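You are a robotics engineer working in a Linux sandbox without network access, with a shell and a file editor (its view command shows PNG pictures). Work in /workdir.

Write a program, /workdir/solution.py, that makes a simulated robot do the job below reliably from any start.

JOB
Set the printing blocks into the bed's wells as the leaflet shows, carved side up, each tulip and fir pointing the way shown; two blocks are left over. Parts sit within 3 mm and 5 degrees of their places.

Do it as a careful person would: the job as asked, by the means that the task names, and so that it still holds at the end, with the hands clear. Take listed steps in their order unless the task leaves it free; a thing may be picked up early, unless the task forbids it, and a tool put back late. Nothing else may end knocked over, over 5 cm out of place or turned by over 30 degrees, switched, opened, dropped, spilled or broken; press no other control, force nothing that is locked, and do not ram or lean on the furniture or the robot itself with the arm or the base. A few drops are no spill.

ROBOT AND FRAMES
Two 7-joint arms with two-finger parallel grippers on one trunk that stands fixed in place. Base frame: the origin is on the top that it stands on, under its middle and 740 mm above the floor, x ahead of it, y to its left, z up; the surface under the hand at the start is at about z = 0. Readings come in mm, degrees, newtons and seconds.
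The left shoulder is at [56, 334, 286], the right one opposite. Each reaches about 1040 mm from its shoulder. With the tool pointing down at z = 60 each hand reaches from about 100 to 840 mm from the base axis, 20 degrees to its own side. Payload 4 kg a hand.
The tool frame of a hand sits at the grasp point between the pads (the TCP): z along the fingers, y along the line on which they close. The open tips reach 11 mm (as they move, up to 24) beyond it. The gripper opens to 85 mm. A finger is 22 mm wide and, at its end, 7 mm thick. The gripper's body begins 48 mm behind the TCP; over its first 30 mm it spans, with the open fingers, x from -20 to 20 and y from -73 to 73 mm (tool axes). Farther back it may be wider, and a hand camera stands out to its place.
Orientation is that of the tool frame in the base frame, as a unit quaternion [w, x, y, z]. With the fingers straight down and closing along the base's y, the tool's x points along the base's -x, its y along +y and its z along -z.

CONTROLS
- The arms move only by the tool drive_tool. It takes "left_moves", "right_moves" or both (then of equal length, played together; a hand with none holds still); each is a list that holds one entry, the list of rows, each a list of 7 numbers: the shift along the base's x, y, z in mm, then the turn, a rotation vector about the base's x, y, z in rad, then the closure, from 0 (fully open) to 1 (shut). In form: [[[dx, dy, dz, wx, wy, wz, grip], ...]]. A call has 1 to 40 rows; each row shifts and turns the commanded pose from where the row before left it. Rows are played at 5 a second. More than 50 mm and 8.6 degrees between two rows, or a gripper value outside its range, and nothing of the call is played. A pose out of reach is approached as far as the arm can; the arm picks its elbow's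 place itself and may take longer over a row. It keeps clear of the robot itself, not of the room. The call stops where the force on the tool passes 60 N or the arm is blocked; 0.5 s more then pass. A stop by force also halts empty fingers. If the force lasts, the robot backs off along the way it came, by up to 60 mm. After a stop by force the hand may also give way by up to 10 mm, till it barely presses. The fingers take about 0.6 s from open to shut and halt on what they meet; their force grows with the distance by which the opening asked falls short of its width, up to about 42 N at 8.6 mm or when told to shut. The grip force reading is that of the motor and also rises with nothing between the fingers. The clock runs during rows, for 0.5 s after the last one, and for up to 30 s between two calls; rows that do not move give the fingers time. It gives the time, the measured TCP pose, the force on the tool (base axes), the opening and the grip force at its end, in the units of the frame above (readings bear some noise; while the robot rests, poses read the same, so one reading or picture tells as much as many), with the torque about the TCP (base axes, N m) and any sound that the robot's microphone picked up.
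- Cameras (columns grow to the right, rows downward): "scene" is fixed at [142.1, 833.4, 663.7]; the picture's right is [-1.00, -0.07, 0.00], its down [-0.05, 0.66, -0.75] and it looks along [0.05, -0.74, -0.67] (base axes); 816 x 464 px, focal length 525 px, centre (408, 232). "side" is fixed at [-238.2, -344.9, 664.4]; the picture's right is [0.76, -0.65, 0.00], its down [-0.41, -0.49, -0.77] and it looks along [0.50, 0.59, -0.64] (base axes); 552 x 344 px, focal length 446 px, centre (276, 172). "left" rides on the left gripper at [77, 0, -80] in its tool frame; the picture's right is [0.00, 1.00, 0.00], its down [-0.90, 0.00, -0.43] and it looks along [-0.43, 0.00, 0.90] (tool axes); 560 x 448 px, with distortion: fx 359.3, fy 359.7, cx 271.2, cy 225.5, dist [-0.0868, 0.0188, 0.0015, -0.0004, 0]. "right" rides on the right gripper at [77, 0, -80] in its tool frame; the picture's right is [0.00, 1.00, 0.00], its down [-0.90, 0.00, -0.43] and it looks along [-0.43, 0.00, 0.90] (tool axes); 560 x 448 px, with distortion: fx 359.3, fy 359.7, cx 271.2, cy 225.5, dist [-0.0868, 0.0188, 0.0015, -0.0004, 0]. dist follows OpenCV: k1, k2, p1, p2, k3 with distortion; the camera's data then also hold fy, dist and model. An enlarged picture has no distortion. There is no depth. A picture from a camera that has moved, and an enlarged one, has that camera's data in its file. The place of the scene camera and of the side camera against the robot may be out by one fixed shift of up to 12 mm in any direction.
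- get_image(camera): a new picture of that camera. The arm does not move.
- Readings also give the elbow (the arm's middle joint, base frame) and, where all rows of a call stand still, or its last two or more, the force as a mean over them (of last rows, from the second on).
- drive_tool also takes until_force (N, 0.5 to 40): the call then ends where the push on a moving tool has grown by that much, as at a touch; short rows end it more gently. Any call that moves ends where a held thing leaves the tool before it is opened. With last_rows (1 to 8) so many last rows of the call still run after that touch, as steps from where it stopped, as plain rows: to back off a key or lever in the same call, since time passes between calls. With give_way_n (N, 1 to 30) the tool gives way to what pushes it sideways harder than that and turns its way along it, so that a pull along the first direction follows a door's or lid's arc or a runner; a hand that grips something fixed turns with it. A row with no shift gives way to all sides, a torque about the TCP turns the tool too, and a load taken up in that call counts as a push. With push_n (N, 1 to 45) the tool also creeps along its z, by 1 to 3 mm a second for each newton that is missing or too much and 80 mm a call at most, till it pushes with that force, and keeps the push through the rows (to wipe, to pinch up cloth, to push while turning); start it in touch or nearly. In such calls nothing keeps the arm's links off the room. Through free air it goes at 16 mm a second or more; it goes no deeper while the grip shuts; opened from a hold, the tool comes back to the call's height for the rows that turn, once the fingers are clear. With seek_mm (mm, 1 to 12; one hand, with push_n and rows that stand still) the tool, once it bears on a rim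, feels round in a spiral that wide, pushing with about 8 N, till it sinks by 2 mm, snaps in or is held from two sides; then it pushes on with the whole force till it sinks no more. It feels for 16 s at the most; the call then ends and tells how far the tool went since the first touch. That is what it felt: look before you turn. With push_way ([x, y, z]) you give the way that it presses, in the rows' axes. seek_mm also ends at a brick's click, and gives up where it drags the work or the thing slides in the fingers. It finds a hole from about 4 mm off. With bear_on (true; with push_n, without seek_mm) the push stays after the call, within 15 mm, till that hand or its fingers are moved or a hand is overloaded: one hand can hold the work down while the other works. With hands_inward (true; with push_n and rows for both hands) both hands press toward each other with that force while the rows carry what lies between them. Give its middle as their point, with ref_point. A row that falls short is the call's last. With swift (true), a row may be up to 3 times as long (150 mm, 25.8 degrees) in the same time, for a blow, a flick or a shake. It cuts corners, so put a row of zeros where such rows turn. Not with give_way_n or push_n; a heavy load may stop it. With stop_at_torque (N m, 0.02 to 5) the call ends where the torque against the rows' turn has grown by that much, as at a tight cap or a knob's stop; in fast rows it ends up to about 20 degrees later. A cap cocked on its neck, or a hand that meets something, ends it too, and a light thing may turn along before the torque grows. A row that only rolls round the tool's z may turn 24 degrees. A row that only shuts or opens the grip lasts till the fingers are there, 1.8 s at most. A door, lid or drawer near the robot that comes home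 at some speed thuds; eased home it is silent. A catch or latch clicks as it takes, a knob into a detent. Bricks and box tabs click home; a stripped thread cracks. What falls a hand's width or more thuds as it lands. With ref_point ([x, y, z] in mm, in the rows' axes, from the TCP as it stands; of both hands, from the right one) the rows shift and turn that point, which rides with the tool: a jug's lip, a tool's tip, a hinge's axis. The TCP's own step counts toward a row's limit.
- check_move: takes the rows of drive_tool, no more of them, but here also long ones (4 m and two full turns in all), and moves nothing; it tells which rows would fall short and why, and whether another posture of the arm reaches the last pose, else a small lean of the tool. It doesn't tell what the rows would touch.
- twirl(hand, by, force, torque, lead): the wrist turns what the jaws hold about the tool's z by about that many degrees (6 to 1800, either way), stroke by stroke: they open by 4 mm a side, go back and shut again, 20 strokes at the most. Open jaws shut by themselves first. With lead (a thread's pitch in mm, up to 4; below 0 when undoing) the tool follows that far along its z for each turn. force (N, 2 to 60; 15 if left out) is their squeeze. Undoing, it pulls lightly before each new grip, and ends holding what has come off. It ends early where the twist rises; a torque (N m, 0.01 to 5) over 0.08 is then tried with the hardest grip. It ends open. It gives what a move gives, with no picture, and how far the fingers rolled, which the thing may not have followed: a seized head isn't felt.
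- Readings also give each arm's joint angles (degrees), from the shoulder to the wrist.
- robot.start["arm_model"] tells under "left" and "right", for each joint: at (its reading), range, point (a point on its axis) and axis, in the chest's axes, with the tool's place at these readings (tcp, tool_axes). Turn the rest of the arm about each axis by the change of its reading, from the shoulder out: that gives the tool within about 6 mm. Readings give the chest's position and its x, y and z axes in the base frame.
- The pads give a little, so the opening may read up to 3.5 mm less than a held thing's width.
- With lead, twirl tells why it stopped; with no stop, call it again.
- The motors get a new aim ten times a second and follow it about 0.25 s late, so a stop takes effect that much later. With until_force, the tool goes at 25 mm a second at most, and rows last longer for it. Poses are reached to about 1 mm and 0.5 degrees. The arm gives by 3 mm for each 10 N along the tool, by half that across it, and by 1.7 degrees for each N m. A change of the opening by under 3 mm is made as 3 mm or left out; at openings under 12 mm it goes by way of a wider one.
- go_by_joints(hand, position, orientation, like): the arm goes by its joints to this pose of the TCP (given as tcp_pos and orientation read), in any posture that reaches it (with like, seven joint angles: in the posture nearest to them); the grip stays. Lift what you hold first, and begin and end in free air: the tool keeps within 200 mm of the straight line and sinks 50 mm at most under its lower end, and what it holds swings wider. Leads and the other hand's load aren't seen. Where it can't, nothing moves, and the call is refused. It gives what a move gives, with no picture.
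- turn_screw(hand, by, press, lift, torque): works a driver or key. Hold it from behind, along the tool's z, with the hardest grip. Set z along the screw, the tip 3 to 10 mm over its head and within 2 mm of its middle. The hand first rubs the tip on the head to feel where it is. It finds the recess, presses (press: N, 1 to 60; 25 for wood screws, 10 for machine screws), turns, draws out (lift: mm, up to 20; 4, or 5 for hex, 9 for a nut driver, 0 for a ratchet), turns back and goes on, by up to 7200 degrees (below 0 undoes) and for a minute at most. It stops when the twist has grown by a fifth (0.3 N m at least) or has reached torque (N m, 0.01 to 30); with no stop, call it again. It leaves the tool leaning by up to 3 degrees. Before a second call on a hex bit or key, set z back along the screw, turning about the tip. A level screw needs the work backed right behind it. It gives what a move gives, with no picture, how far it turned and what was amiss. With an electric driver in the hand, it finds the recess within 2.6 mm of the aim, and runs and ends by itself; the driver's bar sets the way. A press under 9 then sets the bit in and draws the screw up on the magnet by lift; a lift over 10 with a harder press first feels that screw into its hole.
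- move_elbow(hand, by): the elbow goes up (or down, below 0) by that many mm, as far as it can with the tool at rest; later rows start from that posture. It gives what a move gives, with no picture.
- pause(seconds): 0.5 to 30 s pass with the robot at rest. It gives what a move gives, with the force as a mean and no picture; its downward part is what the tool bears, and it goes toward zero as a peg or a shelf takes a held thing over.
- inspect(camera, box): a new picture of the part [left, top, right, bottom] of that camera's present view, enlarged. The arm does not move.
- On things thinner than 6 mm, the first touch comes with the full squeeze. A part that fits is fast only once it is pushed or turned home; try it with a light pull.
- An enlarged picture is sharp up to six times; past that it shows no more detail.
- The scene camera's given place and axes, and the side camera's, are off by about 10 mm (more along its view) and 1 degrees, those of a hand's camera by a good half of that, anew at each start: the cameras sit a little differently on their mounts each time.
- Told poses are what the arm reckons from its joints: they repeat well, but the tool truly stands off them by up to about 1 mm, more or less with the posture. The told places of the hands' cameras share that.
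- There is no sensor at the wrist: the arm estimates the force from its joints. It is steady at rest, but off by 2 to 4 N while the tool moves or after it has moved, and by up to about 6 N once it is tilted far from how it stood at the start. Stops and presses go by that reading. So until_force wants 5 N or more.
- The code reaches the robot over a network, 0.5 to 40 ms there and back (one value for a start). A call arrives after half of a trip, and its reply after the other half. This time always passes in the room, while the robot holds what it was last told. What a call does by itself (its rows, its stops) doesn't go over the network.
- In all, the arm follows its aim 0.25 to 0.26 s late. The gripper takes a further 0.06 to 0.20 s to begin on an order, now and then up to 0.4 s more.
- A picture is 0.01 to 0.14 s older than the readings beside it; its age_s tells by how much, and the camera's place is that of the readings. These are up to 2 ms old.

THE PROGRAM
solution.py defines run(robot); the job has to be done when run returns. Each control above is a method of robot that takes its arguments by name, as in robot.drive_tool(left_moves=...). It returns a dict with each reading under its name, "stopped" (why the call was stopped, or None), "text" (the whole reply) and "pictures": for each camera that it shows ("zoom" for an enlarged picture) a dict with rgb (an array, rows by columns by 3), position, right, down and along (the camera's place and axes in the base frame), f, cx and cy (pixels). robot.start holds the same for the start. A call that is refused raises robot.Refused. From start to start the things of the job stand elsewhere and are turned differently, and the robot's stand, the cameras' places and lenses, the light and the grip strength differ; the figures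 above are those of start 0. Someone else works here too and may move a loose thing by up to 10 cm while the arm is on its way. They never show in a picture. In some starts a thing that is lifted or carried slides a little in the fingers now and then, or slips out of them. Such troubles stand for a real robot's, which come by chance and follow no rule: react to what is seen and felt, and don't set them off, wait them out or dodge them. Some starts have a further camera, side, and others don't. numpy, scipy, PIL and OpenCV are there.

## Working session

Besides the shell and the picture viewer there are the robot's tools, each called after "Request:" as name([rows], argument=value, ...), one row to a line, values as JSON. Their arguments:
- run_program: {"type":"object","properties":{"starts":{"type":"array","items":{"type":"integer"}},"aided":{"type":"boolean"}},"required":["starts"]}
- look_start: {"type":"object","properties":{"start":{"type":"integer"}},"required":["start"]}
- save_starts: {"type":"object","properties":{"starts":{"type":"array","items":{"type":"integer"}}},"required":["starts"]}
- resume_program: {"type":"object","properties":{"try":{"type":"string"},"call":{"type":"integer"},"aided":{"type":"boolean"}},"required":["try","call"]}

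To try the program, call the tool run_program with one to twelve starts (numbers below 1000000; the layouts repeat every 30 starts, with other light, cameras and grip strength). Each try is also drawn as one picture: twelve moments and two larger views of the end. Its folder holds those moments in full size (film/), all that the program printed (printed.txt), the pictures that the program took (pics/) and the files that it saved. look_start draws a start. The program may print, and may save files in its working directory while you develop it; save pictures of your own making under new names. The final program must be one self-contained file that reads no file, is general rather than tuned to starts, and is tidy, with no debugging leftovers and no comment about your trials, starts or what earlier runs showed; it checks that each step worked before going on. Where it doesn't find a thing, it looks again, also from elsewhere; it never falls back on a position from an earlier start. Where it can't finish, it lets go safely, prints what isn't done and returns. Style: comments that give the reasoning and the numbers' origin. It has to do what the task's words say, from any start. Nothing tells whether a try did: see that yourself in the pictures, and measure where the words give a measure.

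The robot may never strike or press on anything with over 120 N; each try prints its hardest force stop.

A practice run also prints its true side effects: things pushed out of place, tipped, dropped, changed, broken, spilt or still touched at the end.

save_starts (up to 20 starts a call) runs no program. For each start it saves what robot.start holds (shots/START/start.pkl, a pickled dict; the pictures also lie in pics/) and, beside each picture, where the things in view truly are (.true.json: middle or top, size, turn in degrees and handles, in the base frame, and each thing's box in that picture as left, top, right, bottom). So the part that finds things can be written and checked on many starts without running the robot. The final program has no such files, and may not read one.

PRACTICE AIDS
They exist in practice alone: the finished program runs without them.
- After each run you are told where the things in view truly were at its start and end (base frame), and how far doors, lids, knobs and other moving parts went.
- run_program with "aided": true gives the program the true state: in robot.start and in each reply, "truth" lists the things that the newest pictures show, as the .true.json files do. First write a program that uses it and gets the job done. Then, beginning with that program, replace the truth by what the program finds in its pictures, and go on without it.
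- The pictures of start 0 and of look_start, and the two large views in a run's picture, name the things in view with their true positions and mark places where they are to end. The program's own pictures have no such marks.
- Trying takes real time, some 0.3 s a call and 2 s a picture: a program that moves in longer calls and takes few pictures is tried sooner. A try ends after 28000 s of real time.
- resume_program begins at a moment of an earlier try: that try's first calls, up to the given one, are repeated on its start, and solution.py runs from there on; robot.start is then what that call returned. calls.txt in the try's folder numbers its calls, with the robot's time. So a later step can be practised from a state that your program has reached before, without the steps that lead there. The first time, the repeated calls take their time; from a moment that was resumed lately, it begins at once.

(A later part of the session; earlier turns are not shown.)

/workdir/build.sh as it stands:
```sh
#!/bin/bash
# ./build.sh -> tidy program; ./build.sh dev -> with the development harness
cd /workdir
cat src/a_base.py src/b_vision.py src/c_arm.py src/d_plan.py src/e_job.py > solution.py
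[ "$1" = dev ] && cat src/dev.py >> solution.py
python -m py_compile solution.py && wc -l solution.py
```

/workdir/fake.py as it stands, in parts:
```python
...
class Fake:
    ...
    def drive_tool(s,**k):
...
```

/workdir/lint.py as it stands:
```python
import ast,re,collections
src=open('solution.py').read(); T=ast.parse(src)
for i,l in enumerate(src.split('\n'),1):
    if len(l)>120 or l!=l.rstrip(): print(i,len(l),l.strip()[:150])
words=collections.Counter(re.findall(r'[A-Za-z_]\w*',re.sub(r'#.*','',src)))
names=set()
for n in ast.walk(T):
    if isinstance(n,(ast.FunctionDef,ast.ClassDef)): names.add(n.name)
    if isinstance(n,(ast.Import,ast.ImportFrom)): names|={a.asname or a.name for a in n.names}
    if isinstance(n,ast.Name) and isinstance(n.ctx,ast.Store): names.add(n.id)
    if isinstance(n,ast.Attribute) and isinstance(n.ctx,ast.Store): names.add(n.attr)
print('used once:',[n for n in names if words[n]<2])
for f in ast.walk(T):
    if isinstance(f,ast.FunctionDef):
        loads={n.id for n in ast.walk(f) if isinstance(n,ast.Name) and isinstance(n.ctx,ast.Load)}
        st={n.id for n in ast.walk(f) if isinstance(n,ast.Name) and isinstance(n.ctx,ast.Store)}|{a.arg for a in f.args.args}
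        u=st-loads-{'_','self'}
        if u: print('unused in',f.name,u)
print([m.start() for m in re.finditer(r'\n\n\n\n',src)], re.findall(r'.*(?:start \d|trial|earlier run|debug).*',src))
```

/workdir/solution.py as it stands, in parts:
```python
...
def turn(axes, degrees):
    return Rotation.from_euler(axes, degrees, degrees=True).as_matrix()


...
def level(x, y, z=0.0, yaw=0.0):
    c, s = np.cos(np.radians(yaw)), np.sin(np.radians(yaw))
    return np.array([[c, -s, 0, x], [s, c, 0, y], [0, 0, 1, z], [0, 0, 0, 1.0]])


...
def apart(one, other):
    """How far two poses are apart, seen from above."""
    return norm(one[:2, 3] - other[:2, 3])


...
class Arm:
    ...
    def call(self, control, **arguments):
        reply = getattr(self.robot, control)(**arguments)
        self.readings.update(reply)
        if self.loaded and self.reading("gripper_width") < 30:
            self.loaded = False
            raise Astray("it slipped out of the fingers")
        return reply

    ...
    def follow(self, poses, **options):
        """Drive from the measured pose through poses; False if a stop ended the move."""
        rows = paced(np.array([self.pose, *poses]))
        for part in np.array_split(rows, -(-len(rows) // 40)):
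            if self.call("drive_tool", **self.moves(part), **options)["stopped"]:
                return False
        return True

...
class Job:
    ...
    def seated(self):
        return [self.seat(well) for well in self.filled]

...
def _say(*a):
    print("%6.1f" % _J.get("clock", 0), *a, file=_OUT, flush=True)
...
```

Request:
run_program(starts=[491,283,316], aided=true)

```text
start 491: the program ran to its end; ended at 447 s after 339 calls; force stops 0; side effects: none; picture: runs/027_start491/film.png
truly, at the start (base frame, mm): tulip block middle [156.0, 142.0, 13.0], turned -127.0 degrees; rosette block middle [317.0, 83.0, 13.0], turned -44.0 degrees; tulip block middle [563.0, 323.0, 13.0], turned -130.0 degrees; fir block middle [96.0, 207.0, 13.0], turned -115.0 degrees; fir block middle [340.0, -55.0, 13.0], turned 55.0 degrees; rosette block middle [253.0, 135.0, 13.0], turned -58.0 degrees; rosette block middle [467.0, 420.0, 13.0], turned 44.0 degrees; tulip block middle [235.0, 51.0, 13.0], turned 70.0 degrees; tulip block middle [527.0, 647.0, 13.0], turned -102.0 degrees; fir block middle [211.0, 309.0, 13.0], turned -18.0 degrees; rosette block middle [644.0, 417.0, 13.0], turned 113.0 degrees; fir block middle [410.0, 529.0, 13.0], turned -32.0 degrees; leaflet middle [584.0, 77.0, 133.0], turned -121.0 degrees; lozenge block middle [565.0, 428.0, 13.0], turned 46.0 degrees; lozenge block middle [514.0, 377.0, 13.0], turned 50.0 degrees
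truly, at the end (base frame, mm): tulip block middle [383.0, 215.0, 25.0], turned 135.0 degrees; rosette block middle [422.0, 174.0, 25.0], turned -45.0 degrees; tulip block middle [502.0, 254.0, 25.0], turned -135.0 degrees; fir block middle [284.0, 234.0, 25.0], turned -135.0 degrees; fir block middle [402.0, 274.0, 25.0], turned 135.0 degrees; rosette block middle [363.0, 314.0, 25.0], turned -45.0 degrees; rosette block middle [462.0, 294.0, 25.0], turned 45.0 degrees; tulip block middle [422.0, 333.0, 25.0], turned 45.0 degrees; tulip block middle [343.0, 254.0, 25.0], turned -44.0 degrees; fir block middle [363.0, 155.0, 25.0], turned 45.0 degrees; rosette block middle [323.0, 195.0, 25.0], turned 135.0 degrees; fir block middle [442.0, 234.0, 25.0], turned -45.0 degrees; leaflet middle [584.0, 77.0, 133.0], turned -121.0 degrees; lozenge block middle [514.0, 377.0, 13.0], turned 50.0 degrees; lozenge block middle [565.0, 428.0, 13.0], turned 46.0 degrees
Looking for the fir block, as it slipped out of the fingers.
Looking for the fir block, as it slipped out of the fingers.
Looking for the fir block, as it slipped out of the fingers.
Looking for the fir block, as it slipped out of the fingers.
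All twelve blocks sit in their wells.
sim 447 s, real 754 s, calls 331, pics 68

start 283: the program ran to its end; ended at 529 s after 402 calls; force stops 0; side effects: none; picture: runs/027_start283/film.png
truly, at the start (base frame, mm): tulip block middle [114.0, -231.0, 13.0], turned -167.0 degrees; rosette block middle [364.0, -81.0, 13.0], turned -8.0 degrees; tulip block middle [432.0, 296.0, 13.0], turned 146.0 degrees; fir block middle [129.0, -87.0, 13.0], turned -60.0 degrees; fir block middle [361.0, -197.0, 13.0], turned 86.0 degrees; rosette block middle [297.0, -80.0, 13.0], turned -5.0 degrees; rosette block middle [135.0, 151.0, 13.0], turned 144.0 degrees; tulip block middle [184.0, -185.0, 13.0], turned 161.0 degrees; tulip block middle [275.0, 522.0, 13.0], turned 94.0 degrees; fir block middle [121.0, 47.0, 13.0], turned -23.0 degrees; rosette block middle [519.0, 342.0, 13.0], turned -96.0 degrees; fir block middle [117.0, 248.0, 13.0], turned 77.0 degrees; lozenge block middle [297.0, 280.0, 13.0], turned 95.0 degrees; leaflet middle [578.0, 13.0, 133.0], turned -103.0 degrees; lozenge block middle [297.0, 352.0, 13.0], turned 91.0 degrees
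truly, at the end (base frame, mm): tulip block middle [319.0, 72.0, 25.0], turned 180.0 degrees; rosette block middle [291.0, 16.0, 25.0], turned 0.0 degrees; tulip block middle [263.0, 184.0, 25.0], turned 90.0 degrees; fir block middle [347.0, 16.0, 25.0], turned 90.0 degrees; fir block middle [291.0, 128.0, 25.0], turned -180.0 degrees; rosette block middle [235.0, 128.0, 25.0], turned 0.0 degrees; rosette block middle [319.0, 184.0, 25.0], turned 180.0 degrees; tulip block middle [375.0, 184.0, 25.0], turned -90.0 degrees; tulip block middle [263.0, 72.0, 25.0], turned 0.0 degrees; fir block middle [347.0, 128.0, 25.0], turned 0.0 degrees; rosette block middle [375.0, 72.0, 25.0], turned -90.0 degrees; fir block middle [235.0, 16.0, 25.0], turned -90.0 degrees; leaflet middle [578.0, 13.0, 133.0], turned -103.0 degrees; lozenge block middle [297.0, 280.0, 13.0], turned 95.0 degrees; lozenge block middle [297.0, 352.0, 13.0], turned 91.0 degrees
Looking for the fir block, as it slipped out of the fingers.
Looking for the fir block, as it slipped out of the fingers.
Looking for the rosette block, as it slipped out of the fingers.
Looking for the fir block, as it slipped out of the fingers.
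Looking for the fir block, as it is not seen carved side up.
Looking for the rosette block, as it slipped out of the fingers.
Looking for the rosette block, as it slipped out of the fingers.
All twelve blocks sit in their wells.
sim 529 s, real 892 s, calls 390, pics 81

start 316: the program ran to its end; ended at 649 s after 471 calls; force stops 0; side effects: none; picture: runs/027_start316/film.png
truly, at the start (base frame, mm): tulip block middle [130.0, -244.0, 13.0], turned -113.0 degrees; rosette block middle [403.0, -135.0, 13.0], turned -26.0 degrees; tulip block middle [416.0, 259.0, 13.0], turned -60.0 degrees; fir block middle [124.0, -81.0, 13.0], turned -66.0 degrees; fir block middle [380.0, -249.0, 13.0], turned 78.0 degrees; rosette block middle [332.0, -128.0, 13.0], turned -6.0 degrees; rosette block middle [182.0, 235.0, 13.0], turned 7.0 degrees; tulip block middle [228.0, -217.0, 13.0], turned 91.0 degrees; tulip block middle [181.0, 388.0, 13.0], turned 155.0 degrees; fir block middle [229.0, -155.0, 13.0], turned -88.0 degrees; rosette block middle [276.0, 395.0, 13.0], turned -136.0 degrees; fir block middle [43.0, 231.0, 13.0], turned 79.0 degrees; leaflet middle [587.0, 132.0, 133.0], turned -83.0 degrees; lozenge block middle [297.0, 230.0, 13.0], turned 95.0 degrees; sample ledger middle [660.0, -508.0, 30.0], turned -94.0 degrees; lozenge block middle [297.0, 302.0, 13.0], turned 91.0 degrees
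truly, at the end (base frame, mm): tulip block middle [319.0, 22.0, 25.0], turned 180.0 degrees; rosette block middle [375.0, 22.0, 25.0], turned 0.0 degrees; tulip block middle [375.0, 134.0, 25.0], turned -90.0 degrees; fir block middle [347.0, 78.0, 25.0], turned 0.0 degrees; fir block middle [291.0, 78.0, 25.0], turned -180.0 degrees; rosette block middle [319.0, 134.0, 25.0], turned 0.0 degrees; rosette block middle [291.0, -34.0, 25.0], turned -90.0 degrees; tulip block middle [263.0, 22.0, 25.0], turned 0.0 degrees; tulip block middle [263.0, 134.0, 25.0], turned 90.0 degrees; fir block middle [347.0, -34.0, 25.0], turned 90.0 degrees; rosette block middle [235.0, 78.0, 25.0], turned -180.0 degrees; fir block middle [235.0, -34.0, 25.0], turned -90.0 degrees; lozenge block middle [300.0, 234.0, 13.0], turned 88.0 degrees; lozenge block middle [298.0, 303.0, 13.0], turned 91.0 degrees; leaflet middle [587.0, 132.0, 133.0], turned -83.0 degrees
Looking for the tulip block, as it slipped out of the fingers.
Trying another way, as the right arm found no way.
Looking for the rosette block, as the fingers missed it.
Looking for the rosette block, as it slipped out of the fingers.
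Looking for the fir block, as it slipped out of the fingers.
Looking for the rosette block, as it slipped out of the fingers.
Trying another way, as the right arm found no way.
Looking for the rosette block, as it slipped out of the fingers.
Looking for the rosette block, as it slipped out of the fingers.
Looking for the fir block, as it slipped out of the fingers.
Looking for the rosette block, as it slipped out of the fingers.
All twelve blocks sit in their wells.
sim 649 s, real 1090 s, calls 455, pics 91
```

```bash
cd /workdir && cat > src/exp2.py <<'EOF'


# ======== drops beside seated blocks ========
_push_home = Job.push_home
def _wedge(job, arm, goal):
    near = sum(apart(s, goal) < 70 for s in job.seated())
    if near >= 3 and _J["drops"] < 4 and _rng.random() < 0.6:
        _J["drops"] += 1
        a = _rng.uniform(0, 6.28); d = _rng.uniform(8, 20)
        place = level(d * np.cos(a), d * np.sin(a), 32) @ goal
        place[:3, :3] = turn("z", _rng.uniform(-12, 12)) @ place[:3, :3]
        arm.follow([place]); _say("INJECTED WEDGE")
        arm.robot.drive_tool(**{arm.name + "_moves": [[[0, 0, 0, 0, 0, 0, 0.4]]]})
        arm.robot.drive_tool(**{arm.name + "_moves": [[[0, 0, 25, 0, 0, 0, 0.4]] * 2]})
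        arm.call("drive_tool", **{arm.name + "_moves": [[[0, 0, 0, 0, 0, 0, 1]]]})
    return _push_home(job, arm, goal)
Job.push_home = _wedge
EOF
./build.sh dev && cat src/exp2.py >> solution.py && python -m py_compile solution.py
```

```text
2074 solution.py
```

Request:
run_program(starts=[355,404,447], aided=true)

```text
start 355: the program ran to its end; ended at 533 s after 383 calls; force stops 0; side effects: none; picture: runs/028_start355/film.png
truly, at the start (base frame, mm): tulip block middle [317.0, -387.0, 13.0], turned -67.0 degrees; rosette block middle [376.0, -125.0, 13.0], turned -7.0 degrees; tulip block middle [426.0, 273.0, 13.0], turned -162.0 degrees; fir block middle [115.0, -196.0, 13.0], turned -76.0 degrees; fir block middle [441.0, -155.0, 13.0], turned 117.0 degrees; rosette block middle [313.0, -164.0, 13.0], turned 1.0 degrees; rosette block middle [126.0, 167.0, 13.0], turned 102.0 degrees; tulip block middle [200.0, -169.0, 13.0], turned 30.0 degrees; tulip block middle [298.0, 413.0, 13.0], turned -45.0 degrees; fir block middle [149.0, -68.0, 13.0], turned -20.0 degrees; rosette block middle [496.0, 280.0, 13.0], turned -82.0 degrees; fir block middle [154.0, 235.0, 13.0], turned 82.0 degrees; leaflet middle [619.0, 5.0, 133.0], turned -96.0 degrees; sample ledger middle [660.0, -508.0, 30.0], turned -94.0 degrees; lozenge block middle [297.0, 230.0, 13.0], turned 95.0 degrees; sample ledger middle [660.0, -515.0, 10.0], turned -94.0 degrees
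truly, at the end (base frame, mm): tulip block middle [263.0, 22.0, 25.0], turned 0.0 degrees; rosette block middle [235.0, 78.0, 25.0], turned 0.0 degrees; tulip block middle [375.0, 134.0, 25.0], turned -90.0 degrees; fir block middle [235.0, -34.0, 25.0], turned -90.0 degrees; fir block middle [291.0, 78.0, 25.0], turned 180.0 degrees; rosette block middle [375.0, 22.0, 25.0], turned 0.0 degrees; rosette block middle [319.0, 134.0, 25.0], turned 90.0 degrees; tulip block middle [263.0, 134.0, 25.0], turned 90.0 degrees; tulip block middle [319.0, 22.0, 25.0], turned 180.0 degrees; fir block middle [347.0, 78.0, 25.0], turned 0.0 degrees; rosette block middle [291.0, -34.0, 25.0], turned -90.0 degrees; fir block middle [347.0, -34.0, 25.0], turned 90.0 degrees; lozenge block middle [297.0, 230.0, 13.0], turned 95.0 degrees; lozenge block middle [297.0, 302.0, 13.0], turned 91.0 degrees; leaflet middle [619.0, 5.0, 133.0], turned -96.0 degrees
Looking for the fir block, as it slipped out of the fingers.
Looking for the fir block, as it slipped out of the fingers.
Emptying well 4, to get at a block that has fallen beside it.
Trying another way, as the block lies otherwise than planned for.
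Looking for the fir block, as it slipped out of the fingers.
Looking for the fir block, as it slipped out of the fingers.
Looking for the tulip block, as the fingers missed it.
All twelve blocks sit in their wells.
sim 533 s, real 890 s, calls 383, pics 79

start 404: the program ran to its end; ended at 558 s after 411 calls; force stops 0; side effects: none; picture: runs/028_start404/film.png
truly, at the start (base frame, mm): tulip block middle [52.0, -125.0, 13.0], turned 2.0 degrees; rosette block middle [370.0, -145.0, 13.0], turned 4.0 degrees; tulip block middle [455.0, 206.0, 13.0], turned -152.0 degrees; fir block middle [146.0, -115.0, 13.0], turned -111.0 degrees; fir block middle [359.0, -235.0, 13.0], turned 92.0 degrees; rosette block middle [304.0, -117.0, 13.0], turned -6.0 degrees; rosette block middle [139.0, 269.0, 13.0], turned 178.0 degrees; tulip block middle [229.0, -155.0, 13.0], turned 80.0 degrees; tulip block middle [125.0, 416.0, 13.0], turned 93.0 degrees; fir block middle [138.0, -32.0, 13.0], turned -28.0 degrees; rosette block middle [396.0, 378.0, 13.0], turned 22.0 degrees; fir block middle [205.0, 272.0, 13.0], turned 76.0 degrees; leaflet middle [553.0, -60.0, 133.0], turned -83.0 degrees; lozenge block middle [297.0, 230.0, 13.0], turned 95.0 degrees; lozenge block middle [297.0, 302.0, 13.0], turned 91.0 degrees
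truly, at the end (base frame, mm): tulip block middle [319.0, 22.0, 25.0], turned -180.0 degrees; rosette block middle [375.0, 22.0, 25.0], turned 0.0 degrees; tulip block middle [375.0, 134.0, 25.0], turned -90.0 degrees; fir block middle [291.0, 78.0, 25.0], turned 180.0 degrees; fir block middle [347.0, -34.0, 25.0], turned 90.0 degrees; rosette block middle [235.0, 78.0, 25.0], turned -1.0 degrees; rosette block middle [291.0, -34.0, 25.0], turned 180.0 degrees; tulip block middle [263.0, 134.0, 25.0], turned 90.0 degrees; tulip block middle [263.0, 22.0, 25.0], turned 0.0 degrees; fir block middle [347.0, 78.0, 25.0], turned 0.0 degrees; rosette block middle [319.0, 134.0, 25.0], turned 1.0 degrees; fir block middle [235.0, -34.0, 25.0], turned -90.0 degrees; lozenge block middle [297.0, 230.0, 13.0], turned 95.0 degrees; lozenge block middle [297.0, 302.0, 13.0], turned 91.0 degrees; leaflet middle [553.0, -60.0, 133.0], turned -83.0 degrees
Looking for the tulip block, as the fingers missed it.
Looking for the tulip block, as it slipped out of the fingers.
Looking for the tulip block, as it slipped out of the fingers.
Looking for the tulip block, as it slipped out of the fingers.
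Looking for the tulip block, as it slipped out of the fingers.
Emptying well 8, to get at a block that has fallen beside it.
All twelve blocks sit in their wells.
sim 558 s, real 946 s, calls 411, pics 86

start 447: the program ran to its end; ended at 626 s after 482 calls; force stops 0; side effects: none; picture: runs/028_start447/film.png
truly, at the start (base frame, mm): tulip block middle [22.0, -172.0, 13.0], turned 127.0 degrees; rosette block middle [469.0, -108.0, 13.0], turned 36.0 degrees; tulip block middle [385.0, 244.0, 13.0], turned -24.0 degrees; fir block middle [142.0, -183.0, 13.0], turned -62.0 degrees; fir block middle [398.0, -207.0, 13.0], turned 115.0 degrees; rosette block middle [375.0, -131.0, 13.0], turned -14.0 degrees; rosette block middle [86.0, 100.0, 13.0], turned -32.0 degrees; tulip block middle [308.0, -250.0, 13.0], turned 53.0 degrees; tulip block middle [229.0, 261.0, 13.0], turned -56.0 degrees; fir block middle [149.0, -41.0, 13.0], turned -26.0 degrees; rosette block middle [383.0, 328.0, 13.0], turned -156.0 degrees; fir block middle [52.0, 246.0, 13.0], turned -23.0 degrees; leaflet middle [577.0, 165.0, 133.0], turned -78.0 degrees; sample ledger middle [660.0, -508.0, 30.0], turned -94.0 degrees; lozenge block middle [297.0, 230.0, 13.0], turned 95.0 degrees; sample ledger middle [660.0, -515.0, 10.0], turned -94.0 degrees
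truly, at the end (base frame, mm): tulip block middle [263.0, 134.0, 25.0], turned 90.0 degrees; rosette block middle [375.0, 22.0, 25.0], turned 0.0 degrees; tulip block middle [263.0, 22.0, 25.0], turned 0.0 degrees; fir block middle [347.0, -34.0, 25.0], turned 90.0 degrees; fir block middle [291.0, 78.0, 25.0], turned -180.0 degrees; rosette block middle [235.0, 78.0, 25.0], turned 0.0 degrees; rosette block middle [319.0, 134.0, 25.0], turned 0.0 degrees; tulip block middle [319.0, 22.0, 25.0], turned 180.0 degrees; tulip block middle [375.0, 134.0, 25.0], turned -90.0 degrees; fir block middle [347.0, 78.0, 25.0], turned 0.0 degrees; rosette block middle [291.0, -34.0, 25.0], turned -180.0 degrees; fir block middle [235.0, -34.0, 25.0], turned -90.0 degrees; lozenge block middle [297.0, 230.0, 13.0], turned 95.0 degrees; linen cop middle [690.0, 660.0, 75.0], turned 0.0 degrees; lozenge block middle [297.0, 302.0, 13.0], turned 91.0 degrees; linen cop middle [700.0, 570.0, 75.0], turned 40.0 degrees
Looking for the fir block, as the fingers missed it.
Looking for the fir block, as it slipped out of the fingers.
Looking for the tulip block, as it slipped out of the fingers.
Trying another way, as the block lies otherwise than planned for.
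Looking for the tulip block, as it was not seen in its place.
Trying another way, as the block does not sit squarely in the fingers.
Looking for the tulip block, as it slipped out of the fingers.
Trying another way, as the block lies otherwise than planned for.
Trying another way, as the block lies otherwise than planned for.
Looking for the tulip block, as it slipped out of the fingers.
Trying another way, as the block did not go into its well.
Trying another way, as the right arm found no way.
Emptying well 9, to get at a block that has fallen beside it.
All twelve blocks sit in their wells.
sim 626 s, real 1076 s, calls 482, pics 97
```

```bash
cd /workdir && ./build.sh && python lint.py && grep -n -i "harness\|experiment\|_DROP\|_say\|truth\|open(\|pickle\|trial\|start [0-9]\|run [0-9]" solution.py; cmp solution.py solution_026.py && echo same; awk 'length>122' solution.py | wc -l; grep -n "print(" solution.py
```

```text
1955 solution.py
used once: []
[] []
1547:        def is_open(kind, point):
1551:        self.hints = [hint for hint in self.hints if hint[0] in dict(self.pattern) and is_open(*hint)]
same
0
1728:            print(f"Emptying well {nearest + 1}, to get at a block that has fallen beside it.")
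1867:                print(f"Trying another way, as {trouble}.")
1871:            print(f"Looking for the {kind} block, as {reason}.")
1922:                    print(f"The {self.pattern[well][0]} for well {well + 1} has to wait: {trouble}.")
1951:        print(f"Stopped: {trouble}.")
1954:    print(f"Not done: wells {empty} (counted down the columns from the left)." if empty
```

Request:
run_program(starts=[512,547,583,611,649,686,724,759,797,833,868,905])

```text
start 512: the program ran to its end; ended at 354 s after 265 calls; force stops 0; side effects: none; picture: runs/029_start512/film.png
truly, at the start (base frame, mm): tulip block middle [93.0, -247.0, 13.0], turned -104.0 degrees; rosette block middle [399.0, -142.0, 13.0], turned -9.0 degrees; tulip block middle [397.0, 231.0, 13.0], turned -151.0 degrees; fir block middle [32.0, -88.0, 13.0], turned -136.0 degrees; fir block middle [397.0, -240.0, 13.0], turned 123.0 degrees; rosette block middle [316.0, -124.0, 13.0], turned -26.0 degrees; rosette block middle [102.0, 134.0, 13.0], turned 104.0 degrees; tulip block middle [357.0, -308.0, 13.0], turned 143.0 degrees; tulip block middle [232.0, 388.0, 13.0], turned 119.0 degrees; fir block middle [170.0, -98.0, 13.0], turned -44.0 degrees; rosette block middle [399.0, 319.0, 13.0], turned 38.0 degrees; fir block middle [185.0, 280.0, 13.0], turned 57.0 degrees; leaflet middle [559.0, 39.0, 133.0], turned -87.0 degrees; lozenge block middle [297.0, 230.0, 13.0], turned 95.0 degrees; sample ledger middle [660.0, -508.0, 30.0], turned -94.0 degrees; lozenge block middle [297.0, 302.0, 13.0], turned 91.0 degrees
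truly, at the end (base frame, mm): tulip block middle [263.0, 22.0, 25.0], turned 0.0 degrees; rosette block middle [375.0, 22.0, 25.0], turned 0.0 degrees; tulip block middle [375.0, 134.0, 25.0], turned -90.0 degrees; fir block middle [235.0, -34.0, 25.0], turned -90.0 degrees; fir block middle [291.0, 78.0, 25.0], turned -180.0 degrees; rosette block middle [235.0, 78.0, 25.0], turned 0.0 degrees; rosette block middle [319.0, 134.0, 25.0], turned 90.0 degrees; tulip block middle [319.0, 22.0, 25.0], turned 180.0 degrees; tulip block middle [263.0, 134.0, 25.0], turned 90.0 degrees; fir block middle [347.0, 78.0, 25.0], turned 0.0 degrees; rosette block middle [291.0, -34.0, 25.0], turned 0.0 degrees; fir block middle [347.0, -34.0, 25.0], turned 90.0 degrees; lozenge block middle [297.0, 230.0, 13.0], turned 95.0 degrees; lozenge block middle [297.0, 302.0, 13.0], turned 91.0 degrees; leaflet middle [559.0, 39.0, 133.0], turned -87.0 degrees
Looking for the tulip block, as it was not seen in its place.
All twelve blocks sit in their wells.

start 547: the program ran to its end; ended at 334 s after 262 calls; force stops 0; side effects: none; picture: runs/029_start547/film.png
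truly, at the start (base frame, mm): tulip block middle [624.0, -525.0, 13.0], turned -178.0 degrees; rosette block middle [552.0, -209.0, 13.0], turned 62.0 degrees; tulip block middle [242.0, -8.0, 13.0], turned 109.0 degrees; fir block middle [383.0, -437.0, 13.0], turned -60.0 degrees; fir block middle [530.0, -280.0, 13.0], turned 132.0 degrees; rosette block middle [448.0, -299.0, 13.0], turned 56.0 degrees; rosette block middle [97.0, -197.0, 13.0], turned 103.0 degrees; tulip block middle [410.0, -368.0, 13.0], turned 23.0 degrees; tulip block middle [-36.0, -127.0, 13.0], turned -84.0 degrees; fir block middle [294.0, -372.0, 13.0], turned 29.0 degrees; rosette block middle [294.0, 52.0, 13.0], turned -155.0 degrees; fir block middle [61.0, -128.0, 13.0], turned 149.0 degrees; leaflet middle [496.0, 93.0, 133.0], turned -42.0 degrees; lozenge block middle [189.0, -52.0, 13.0], turned 140.0 degrees; lozenge block middle [138.0, -1.0, 13.0], turned 136.0 degrees
truly, at the end (base frame, mm): tulip block middle [312.0, -222.0, 25.0], turned 45.0 degrees; rosette block middle [391.0, -143.0, 25.0], turned 45.0 degrees; tulip block middle [233.0, -144.0, 25.0], turned 135.0 degrees; fir block middle [292.0, -163.0, 25.0], turned -135.0 degrees; fir block middle [411.0, -203.0, 25.0], turned 135.0 degrees; rosette block middle [252.0, -203.0, 25.0], turned 45.0 degrees; rosette block middle [371.0, -243.0, 25.0], turned 45.0 degrees; tulip block middle [312.0, -65.0, 25.0], turned -45.0 degrees; tulip block middle [351.0, -183.0, 25.0], turned -135.0 degrees; fir block middle [332.0, -124.0, 25.0], turned 45.0 degrees; rosette block middle [272.0, -105.0, 25.0], turned -135.0 degrees; fir block middle [331.0, -282.0, 25.0], turned -45.0 degrees; lozenge block middle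 [189.0, -52.0, 13.0], turned 140.0 degrees; lozenge block middle [138.0, -1.0, 13.0], turned 136.0 degrees; leaflet middle [496.0, 93.0, 133.0], turned -42.0 degrees
Looking for the rosette block, as the fingers missed it.
Trying another way, as the left arm found no way.
All twelve blocks sit in their wells.

start 583: the program ran to its end; ended at 363 s after 255 calls; force stops 0; side effects: none; picture: runs/029_start583/film.png
truly, at the start (base frame, mm): tulip block middle [114.0, -231.0, 13.0], turned -167.0 degrees; rosette block middle [364.0, -81.0, 13.0], turned -8.0 degrees; tulip block middle [432.0, 296.0, 13.0], turned 146.0 degrees; fir block middle [129.0, -87.0, 13.0], turned -60.0 degrees; fir block middle [361.0, -197.0, 13.0], turned 86.0 degrees; rosette block middle [297.0, -80.0, 13.0], turned -5.0 degrees; rosette block middle [135.0, 151.0, 13.0], turned 144.0 degrees; tulip block middle [184.0, -185.0, 13.0], turned 161.0 degrees; tulip block middle [275.0, 522.0, 13.0], turned 94.0 degrees; fir block middle [121.0, 47.0, 13.0], turned -23.0 degrees; rosette block middle [519.0, 342.0, 13.0], turned -96.0 degrees; fir block middle [117.0, 248.0, 13.0], turned 77.0 degrees; leaflet middle [578.0, 13.0, 133.0], turned -103.0 degrees; lozenge block middle [297.0, 280.0, 13.0], turned 95.0 degrees; lozenge block middle [297.0, 352.0, 13.0], turned 91.0 degrees; sample ledger middle [660.0, -458.0, 30.0], turned -94.0 degrees
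truly, at the end (base frame, mm): tulip block middle [319.0, 72.0, 25.0], turned 180.0 degrees; rosette block middle [375.0, 72.0, 25.0], turned 0.0 degrees; tulip block middle [263.0, 184.0, 25.0], turned 90.0 degrees; fir block middle [347.0, 16.0, 25.0], turned 90.0 degrees; fir block middle [291.0, 128.0, 25.0], turned 179.0 degrees; rosette block middle [235.0, 128.0, 25.0], turned -1.0 degrees; rosette block middle [319.0, 184.0, 25.0], turned 180.0 degrees; tulip block middle [375.0, 184.0, 25.0], turned -90.0 degrees; tulip block middle [263.0, 72.0, 25.0], turned -1.0 degrees; fir block middle [347.0, 128.0, 25.0], turned 0.0 degrees; rosette block middle [291.0, 16.0, 25.0], turned -90.0 degrees; fir block middle [235.0, 16.0, 25.0], turned -91.0 degrees; leaflet middle [578.0, 13.0, 133.0], turned -103.0 degrees; lozenge block middle [297.0, 280.0, 13.0], turned 95.0 degrees; lozenge block middle [297.0, 352.0, 13.0], turned 91.0 degrees
Looking for the tulip block, as it slipped out of the fingers.
Looking for the fir block, as the fingers missed it.
All twelve blocks sit in their wells.

start 611: the program ran to its end; ended at 303 s after 228 calls; force stops 0; side effects: none; picture: runs/029_start611/film.png
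truly, at the start (base frame, mm): tulip block middle [156.0, 142.0, 13.0], turned -127.0 degrees; rosette block middle [317.0, 83.0, 13.0], turned -44.0 degrees; tulip block middle [563.0, 323.0, 13.0], turned -130.0 degrees; fir block middle [96.0, 207.0, 13.0], turned -115.0 degrees; fir block middle [340.0, -55.0, 13.0], turned 55.0 degrees; rosette block middle [253.0, 135.0, 13.0], turned -58.0 degrees; rosette block middle [467.0, 420.0, 13.0], turned 44.0 degrees; tulip block middle [235.0, 51.0, 13.0], turned 70.0 degrees; tulip block middle [527.0, 647.0, 13.0], turned -102.0 degrees; fir block middle [211.0, 309.0, 13.0], turned -18.0 degrees; rosette block middle [644.0, 417.0, 13.0], turned 113.0 degrees; fir block middle [410.0, 529.0, 13.0], turned -32.0 degrees; lozenge block middle [565.0, 428.0, 13.0], turned 46.0 degrees; leaflet middle [584.0, 77.0, 133.0], turned -121.0 degrees; lozenge block middle [514.0, 377.0, 13.0], turned 50.0 degrees
truly, at the end (base frame, mm): tulip block middle [383.0, 215.0, 25.0], turned 135.0 degrees; rosette block middle [422.0, 175.0, 25.0], turned -45.0 degrees; tulip block middle [501.0, 255.0, 25.0], turned -135.0 degrees; fir block middle [284.0, 235.0, 25.0], turned -135.0 degrees; fir block middle [403.0, 274.0, 25.0], turned 135.0 degrees; rosette block middle [362.0, 314.0, 25.0], turned -45.0 degrees; rosette block middle [462.0, 294.0, 25.0], turned 45.0 degrees; tulip block middle [422.0, 334.0, 25.0], turned 45.0 degrees; tulip block middle [343.0, 254.0, 25.0], turned -45.0 degrees; fir block middle [363.0, 154.0, 25.0], turned 45.0 degrees; rosette block middle [323.0, 195.0, 25.0], turned 135.0 degrees; fir block middle [442.0, 234.0, 25.0], turned -45.0 degrees; lozenge block middle [514.0, 377.0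, 13.0], turned 50.0 degrees; lozenge block middle [565.0, 428.0, 13.0], turned 46.0 degrees; leaflet middle [584.0, 77.0, 133.0], turned -121.0 degrees
All twelve blocks sit in their wells.

start 649: the program ran to its end; ended at 334 s after 242 calls; force stops 0; side effects: none; picture: runs/029_start649/film.png
truly, at the start (base frame, mm): tulip block middle [558.0, -621.0, 13.0], turned 119.0 degrees; rosette block middle [631.0, -279.0, 13.0], turned 34.0 degrees; tulip block middle [380.0, -18.0, 13.0], turned 37.0 degrees; fir block middle [556.0, -519.0, 13.0], turned 157.0 degrees; fir block middle [702.0, -373.0, 13.0], turned 123.0 degrees; rosette block middle [509.0, -388.0, 13.0], turned 30.0 degrees; rosette block middle [201.0, -381.0, 13.0], turned 65.0 degrees; tulip block middle [473.0, -480.0, 13.0], turned -81.0 degrees; tulip block middle [91.0, -49.0, 13.0], turned -129.0 degrees; fir block middle [324.0, -421.0, 13.0], turned 9.0 degrees; rosette block middle [190.0, 7.0, 13.0], turned -14.0 degrees; fir block middle [72.0, -223.0, 13.0], turned 104.0 degrees; leaflet middle [634.0, -66.0, 133.0], turned -46.0 degrees; lozenge block middle [259.0, -122.0, 13.0], turned 140.0 degrees
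truly, at the end (base frame, mm): tulip block middle [422.0, -254.0, 25.0], turned -135.0 degrees; rosette block middle [462.0, -215.0, 25.0], turned 45.0 degrees; tulip block middle [303.0, -214.0, 25.0], turned 136.0 degrees; fir block middle [363.0, -234.0, 25.0], turned -135.0 degrees; fir block middle [482.0, -274.0, 25.0], turned 135.0 degrees; rosette block middle [323.0, -274.0, 25.0], turned 45.0 degrees; rosette block middle [442.0, -313.0, 25.0], turned 135.0 degrees; tulip block middle [383.0, -135.0, 25.0], turned -45.0 degrees; tulip block middle [383.0, -293.0, 25.0], turned 45.0 degrees; fir block middle [402.0, -195.0, 25.0], turned 45.0 degrees; rosette block middle [343.0, -175.0, 25.0], turned -45.0 degrees; fir block middle [403.0, -353.0, 25.0], turned -45.0 degrees; lozenge block middle [259.0, -122.0, 13.0], turned 140.0 degrees; lozenge block middle [209.0, -71.0, 13.0], turned 136.0 degrees; leaflet middle [634.0, -66.0, 133.0], turned -46.0 degrees
All twelve blocks sit in their wells.

start 686: the program ran to its end; ended at 288 s after 219 calls; force stops 0; side effects: none; picture: runs/029_start686/film.png
truly, at the start (base frame, mm): tulip block middle [318.0, -189.0, 13.0], turned -121.0 degrees; rosette block middle [404.0, -36.0, 13.0], turned -2.0 degrees; tulip block middle [364.0, 340.0, 13.0], turned 109.0 degrees; fir block middle [189.0, -110.0, 13.0], turned -70.0 degrees; fir block middle [471.0, -39.0, 13.0], turned 109.0 degrees; rosette block middle [338.0, -42.0, 13.0], turned 15.0 degrees; rosette block middle [74.0, 213.0, 13.0], turned -20.0 degrees; tulip block middle [185.0, -22.0, 13.0], turned 103.0 degrees; tulip block middle [280.0, 469.0, 13.0], turned -123.0 degrees; fir block middle [245.0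, -34.0, 13.0], turned 1.0 degrees; rosette block middle [379.0, 453.0, 13.0], turned 94.0 degrees; fir block middle [220.0, 383.0, 13.0], turned 103.0 degrees; leaflet middle [605.0, 241.0, 133.0], turned -85.0 degrees; lozenge block middle [297.0, 330.0, 13.0], turned 95.0 degrees; lozenge block middle [297.0, 402.0, 13.0], turned 91.0 degrees; sample ledger middle [660.0, -408.0, 30.0], turned -94.0 degrees
truly, at the end (base frame, mm): tulip block middle [319.0, 122.0, 25.0], turned -180.0 degrees; rosette block middle [375.0, 122.0, 25.0], turned 0.0 degrees; tulip block middle [263.0, 234.0, 25.0], turned 90.0 degrees; fir block middle [347.0, 66.0, 25.0], turned 90.0 degrees; fir block middle [291.0, 178.0, 25.0], turned -180.0 degrees; rosette block middle [235.0, 178.0, 25.0], turned 0.0 degrees; rosette block middle [291.0, 66.0, 25.0], turned 0.0 degrees; tulip block middle [263.0, 122.0, 25.0], turned 0.0 degrees; tulip block middle [375.0, 234.0, 25.0], turned -90.0 degrees; fir block middle [347.0, 178.0, 25.0], turned 0.0 degrees; rosette block middle [319.0, 234.0, 25.0], turned 90.0 degrees; fir block middle [235.0, 66.0, 25.0], turned -90.0 degrees; lozenge block middle [297.0, 330.0, 13.0], turned 95.0 degrees; leaflet middle [605.0, 241.0, 133.0], turned -85.0 degrees; lozenge block middle [297.0, 402.0, 13.0], turned 91.0 degrees
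All twelve blocks sit in their wells.

start 724: the program ran to its end; ended at 332 s after 245 calls; force stops 0; side effects: none; picture: runs/029_start724/film.png
truly, at the start (base frame, mm): tulip block middle [94.0, -199.0, 13.0], turned -38.0 degrees; rosette block middle [367.0, -18.0, 13.0], turned 3.0 degrees; tulip block middle [413.0, 323.0, 13.0], turned -37.0 degrees; fir block middle [197.0, -133.0, 13.0], turned -107.0 degrees; fir block middle [398.0, -110.0, 13.0], turned 106.0 degrees; rosette block middle [300.0, -44.0, 13.0], turned 6.0 degrees; rosette block middle [172.0, 289.0, 13.0], turned 173.0 degrees; tulip block middle [326.0, -156.0, 13.0], turned -28.0 degrees; tulip block middle [176.0, 511.0, 13.0], turned -165.0 degrees; fir block middle [216.0, -44.0, 13.0], turned 19.0 degrees; rosette block middle [386.0, 423.0, 13.0], turned 25.0 degrees; fir block middle [210.0, 361.0, 13.0], turned 87.0 degrees; leaflet middle [600.0, 71.0, 133.0], turned -97.0 degrees; sample ledger middle [660.0, -408.0, 30.0], turned -94.0 degrees; lozenge block middle [297.0, 330.0, 13.0], turned 95.0 degrees; sample ledger middle [660.0, -415.0, 10.0], turned -94.0 degrees
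truly, at the end (base frame, mm): tulip block middle [263.0, 122.0, 25.0], turned 0.0 degrees; rosette block middle [319.0, 234.0, 25.0], turned 0.0 degrees; tulip block middle [375.0, 234.0, 25.0], turned -90.0 degrees; fir block middle [347.0, 66.0, 25.0], turned 90.0 degrees; fir block middle [291.0, 178.0, 25.0], turned 180.0 degrees; rosette block middle [235.0, 178.0, 25.0], turned 0.0 degrees; rosette block middle [291.0, 66.0, 25.0], turned -180.0 degrees; tulip block middle [263.0, 234.0, 25.0], turned 90.0 degrees; tulip block middle [319.0, 122.0, 25.0], turned -180.0 degrees; fir block middle [347.0, 178.0, 25.0], turned 0.0 degrees; rosette block middle [375.0, 122.0, 25.0], turned 0.0 degrees; fir block middle [235.0, 66.0, 25.0], turned -90.0 degrees; leaflet middle [600.0, 71.0, 133.0], turned -97.0 degrees; lozenge block middle [297.0, 330.0, 13.0], turned 95.0 degrees; lozenge block middle [297.0, 402.0, 13.0], turned 91.0 degrees
Trying another way, as the right arm found no way.
Looking for the tulip block, as the fingers missed it.
All twelve blocks sit in their wells.

start 759: the program ran to its end; ended at 344 s after 236 calls; force stops 0; side effects: none; picture: runs/029_start759/film.png
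truly, at the start (base frame, mm): tulip block middle [179.0, -169.0, 13.0], turned 134.0 degrees; rosette block middle [399.0, -19.0, 13.0], turned -2.0 degrees; tulip block middle [395.0, 322.0, 13.0], turned 101.0 degrees; fir block middle [97.0, 19.0, 13.0], turned -78.0 degrees; fir block middle [400.0, -89.0, 13.0], turned 63.0 degrees; rosette block middle [297.0, -34.0, 13.0], turned -6.0 degrees; rosette block middle [144.0, 256.0, 13.0], turned 89.0 degrees; tulip block middle [203.0, -39.0, 13.0], turned 78.0 degrees; tulip block middle [190.0, 441.0, 13.0], turned -49.0 degrees; fir block middle [91.0, 100.0, 13.0], turned -27.0 degrees; rosette block middle [418.0, 453.0, 13.0], turned -9.0 degrees; fir block middle [214.0, 330.0, 13.0], turned -102.0 degrees; lozenge block middle [297.0, 402.0, 13.0], turned 91.0 degrees; lozenge block middle [297.0, 330.0, 13.0], turned 95.0 degrees; leaflet middle [606.0, 232.0, 133.0], turned -93.0 degrees; linen cop middle [700.0, 670.0, 75.0], turned 40.0 degrees
truly, at the end (base frame, mm): tulip block middle [375.0, 234.0, 25.0], turned -90.0 degrees; rosette block middle [375.0, 122.0, 25.0], turned 1.0 degrees; tulip block middle [319.0, 122.0, 25.0], turned 179.0 degrees; fir block middle [291.0, 178.0, 25.0], turned 180.0 degrees; fir block middle [347.0, 178.0, 25.0], turned 0.0 degrees; rosette block middle [235.0, 178.0, 25.0], turned 0.0 degrees; rosette block middle [291.0, 66.0, 25.0], turned 90.0 degrees; tulip block middle [263.0, 234.0, 25.0], turned 90.0 degrees; tulip block middle [263.0, 122.0, 25.0], turned 0.0 degrees; fir block middle [347.0, 66.0, 25.0], turned 90.0 degrees; rosette block middle [319.0, 234.0, 25.0], turned 0.0 degrees; fir block middle [235.0, 66.0, 25.0], turned -90.0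 degrees; leaflet middle [606.0, 232.0, 133.0], turned -93.0 degrees; lozenge block middle [297.0, 330.0, 13.0], turned 95.0 degrees; lozenge block middle [297.0, 402.0, 13.0], turned 91.0 degrees
Looking for the tulip block, as the fingers missed it.
All twelve blocks sit in their wells.

start 797: the program ran to its end; ended at 326 s after 240 calls; force stops 0; side effects: none; picture: runs/029_start797/film.png
truly, at the start (base frame, mm): tulip block middle [139.0, -221.0, 13.0], turned -167.0 degrees; rosette block middle [438.0, -22.0, 13.0], turned -12.0 degrees; tulip block middle [446.0, 331.0, 13.0], turned 177.0 degrees; fir block middle [157.0, -72.0, 13.0], turned -55.0 degrees; fir block middle [359.0, -22.0, 13.0], turned 98.0 degrees; rosette block middle [294.0, -66.0, 13.0], turned 2.0 degrees; rosette block middle [144.0, 252.0, 13.0], turned -178.0 degrees; tulip block middle [375.0, -142.0, 13.0], turned 59.0 degrees; tulip block middle [253.0, 511.0, 13.0], turned -104.0 degrees; fir block middle [111.0, 19.0, 13.0], turned 21.0 degrees; rosette block middle [408.0, 421.0, 13.0], turned -154.0 degrees; fir block middle [159.0, 379.0, 13.0], turned -92.0 degrees; leaflet middle [588.0, 84.0, 133.0], turned -88.0 degrees; lozenge block middle [297.0, 330.0, 13.0], turned 95.0 degrees; lozenge block middle [297.0, 402.0, 13.0], turned 91.0 degrees; sample ledger middle [660.0, -408.0, 30.0], turned -94.0 degrees
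truly, at the end (base frame, mm): tulip block middle [319.0, 122.0, 25.0], turned 180.0 degrees; rosette block middle [235.0, 178.0, 25.0], turned -90.0 degrees; tulip block middle [263.0, 234.0, 25.0], turned 90.0 degrees; fir block middle [347.0, 178.0, 25.0], turned 0.0 degrees; fir block middle [291.0, 178.0, 25.0], turned 180.0 degrees; rosette block middle [375.0, 122.0, 25.0], turned 0.0 degrees; rosette block middle [291.0, 66.0, 25.0], turned -180.0 degrees; tulip block middle [263.0, 122.0, 25.0], turned 0.0 degrees; tulip block middle [375.0, 234.0, 25.0], turned -90.0 degrees; fir block middle [347.0, 66.0, 25.0], turned 90.0 degrees; rosette block middle [319.0, 234.0, 25.0], turned 180.0 degrees; fir block middle [235.0, 66.0, 25.0], turned -90.0 degrees; leaflet middle [588.0, 84.0, 133.0], turned -88.0 degrees; lozenge block middle [297.0, 330.0, 13.0], turned 95.0 degrees; lozenge block middle [297.0, 402.0, 13.0], turned 91.0 degrees
All twelve blocks sit in their wells.

start 833: the program ran to its end; ended at 389 s after 280 calls; force stops 0; side effects: none; picture: runs/029_start833/film.png
truly, at the start (base frame, mm): tulip block middle [232.0, -255.0, 13.0], turned 115.0 degrees; rosette block middle [373.0, -18.0, 13.0], turned 5.0 degrees; tulip block middle [359.0, 343.0, 13.0], turned 94.0 degrees; fir block middle [145.0, -114.0, 13.0], turned -78.0 degrees; fir block middle [479.0, -99.0, 13.0], turned 70.0 degrees; rosette block middle [310.0, -31.0, 13.0], turned 8.0 degrees; rosette block middle [77.0, 241.0, 13.0], turned -10.0 degrees; tulip block middle [249.0, -114.0, 13.0], turned -93.0 degrees; tulip block middle [53.0, 450.0, 13.0], turned -32.0 degrees; fir block middle [188.0, -25.0, 13.0], turned -155.0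 degrees; rosette block middle [443.0, 433.0, 13.0], turned -73.0 degrees; fir block middle [142.0, 390.0, 13.0], turned -67.0 degrees; leaflet middle [562.0, 168.0, 133.0], turned -79.0 degrees; lozenge block middle [297.0, 330.0, 13.0], turned 95.0 degrees; lozenge block middle [297.0, 402.0, 13.0], turned 91.0 degrees; sample ledger middle [660.0, -408.0, 30.0], turned -94.0 degrees
truly, at the end (base frame, mm): tulip block middle [319.0, 122.0, 25.0], turned 180.0 degrees; rosette block middle [319.0, 234.0, 25.0], turned 0.0 degrees; tulip block middle [263.0, 234.0, 25.0], turned 90.0 degrees; fir block middle [347.0, 66.0, 25.0], turned 90.0 degrees; fir block middle [347.0, 178.0, 25.0], turned 0.0 degrees; rosette block middle [235.0, 178.0, 25.0], turned 0.0 degrees; rosette block middle [291.0, 66.0, 25.0], turned 0.0 degrees; tulip block middle [375.0, 234.0, 25.0], turned -90.0 degrees; tulip block middle [263.0, 122.0, 25.0], turned 0.0 degrees; fir block middle [291.0, 178.0, 25.0], turned -180.0 degrees; rosette block middle [375.0, 122.0, 25.0], turned -90.0 degrees; fir block middle [235.0, 66.0, 25.0], turned -90.0 degrees; lozenge block middle [297.0, 330.0, 13.0], turned 95.0 degrees; lozenge block middle [297.0, 402.0, 13.0], turned 91.0 degrees; leaflet middle [562.0, 168.0, 133.0], turned -79.0 degrees
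Trying another way, as the block does not sit squarely in the fingers.
Looking for the fir block, as it slipped out of the fingers.
All twelve blocks sit in their wells.

start 868: the program ran to its end; ended at 549 s after 413 calls; force stops 0; side effects: none; picture: runs/029_start868/film.png
truly, at the start (base frame, mm): tulip block middle [226.0, -609.0, 13.0], turned 135.0 degrees; rosette block middle [482.0, -294.0, 13.0], turned 83.0 degrees; tulip block middle [204.0, -37.0, 13.0], turned 108.0 degrees; fir block middle [274.0, -518.0, 13.0], turned -30.0 degrees; fir block middle [509.0, -371.0, 13.0], turned 144.0 degrees; rosette block middle [426.0, -331.0, 13.0], turned 55.0 degrees; rosette block middle [13.0, -254.0, 13.0], turned 99.0 degrees; tulip block middle [377.0, -509.0, 13.0], turned -37.0 degrees; tulip block middle [-68.0, -171.0, 13.0], turned 80.0 degrees; fir block middle [346.0, -437.0, 13.0], turned 23.0 degrees; rosette block middle [157.0, 58.0, 13.0], turned 150.0 degrees; fir block middle [27.0, -130.0, 13.0], turned 56.0 degrees; leaflet middle [470.0, -32.0, 133.0], turned -38.0 degrees
truly, at the end (base frame, mm): tulip block middle [241.0, -294.0, 25.0], turned 45.0 degrees; rosette block middle [182.0, -274.0, 25.0], turned 135.0 degrees; tulip block middle [242.0, -135.0, 25.0], turned -45.0 degrees; fir block middle [221.0, -234.0, 25.0], turned -135.0 degrees; fir block middle [261.0, -352.0, 25.0], turned -45.0 degrees; rosette block middle [201.0, -175.0, 25.0], turned 44.0 degrees; rosette block middle [301.0, -313.0, 25.0], turned 135.0 degrees; tulip block middle [281.0, -254.0, 25.0], turned -135.0 degrees; tulip block middle [162.0, -214.0, 25.0], turned 135.0 degrees; fir block middle [340.0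, -274.0, 25.0], turned 135.0 degrees; rosette block middle [321.0, -214.0, 25.0], turned 135.0 degrees; fir block middle [261.0, -195.0, 25.0], turned 45.0 degrees; lozenge block middle [67.0, -71.0, 13.0], turned 136.0 degrees; lozenge block middle [118.0, -122.0, 13.0], turned 140.0 degrees; leaflet middle [415.0, -79.0, 133.0], turned -35.0 degrees
Looking for the rosette block, as it slipped out of the fingers.
Looking for the fir block, as it slipped out of the fingers.
Trying another way, as the left arm found no way.
Looking for the tulip block, as it slipped out of the fingers.
Trying another way, as the left arm found no way.
All twelve blocks sit in their wells.

start 905: the program ran to its end; ended at 344 s after 250 calls; force stops 0; side effects: none; picture: runs/029_start905/film.png
truly, at the start (base frame, mm): tulip block middle [295.0, -262.0, 13.0], turned -106.0 degrees; rosette block middle [390.0, -130.0, 13.0], turned -6.0 degrees; tulip block middle [390.0, 225.0, 13.0], turned -71.0 degrees; fir block middle [136.0, -173.0, 13.0], turned -84.0 degrees; fir block middle [421.0, -207.0, 13.0], turned 77.0 degrees; rosette block middle [312.0, -130.0, 13.0], turned -8.0 degrees; rosette block middle [153.0, 246.0, 13.0], turned 48.0 degrees; tulip block middle [359.0, -211.0, 13.0], turned 91.0 degrees; tulip block middle [171.0, 402.0, 13.0], turned -82.0 degrees; fir block middle [204.0, -163.0, 13.0], turned 4.0 degrees; rosette block middle [367.0, 352.0, 13.0], turned 45.0 degrees; fir block middle [147.0, 172.0, 13.0], turned 111.0 degrees; leaflet middle [575.0, 118.0, 133.0], turned -89.0 degrees; sample ledger middle [660.0, -508.0, 30.0], turned -94.0 degrees; sample ledger middle [660.0, -515.0, 10.0], turned -94.0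 degrees; lozenge block middle [297.0, 230.0, 13.0], turned 95.0 degrees
truly, at the end (base frame, mm): tulip block middle [263.0, 22.0, 25.0], turned 0.0 degrees; rosette block middle [235.0, 78.0, 25.0], turned 0.0 degrees; tulip block middle [375.0, 134.0, 25.0], turned -90.0 degrees; fir block middle [235.0, -34.0, 25.0], turned -90.0 degrees; fir block middle [291.0, 78.0, 25.0], turned 180.0 degrees; rosette block middle [319.0, 134.0, 25.0], turned 0.0 degrees; rosette block middle [291.0, -34.0, 25.0], turned 0.0 degrees; tulip block middle [263.0, 134.0, 25.0], turned 90.0 degrees; tulip block middle [319.0, 22.0, 25.0], turned 180.0 degrees; fir block middle [347.0, -34.0, 25.0], turned 90.0 degrees; rosette block middle [375.0, 22.0, 25.0], turned 0.0 degrees; fir block middle [347.0, 78.0, 25.0], turned 1.0 degrees; lozenge block middle [297.0, 230.0, 13.0], turned 95.0 degrees; lozenge block middle [297.0, 302.0, 13.0], turned 91.0 degrees; leaflet middle [575.0, 118.0, 133.0], turned -89.0 degrees
Trying another way, as the block lies otherwise than planned for.
Trying another way, as the right arm found no way.
Trying another way, as the right arm found no way.
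Trying another way, as the right arm found no way.
All twelve blocks sit in their wells.
```

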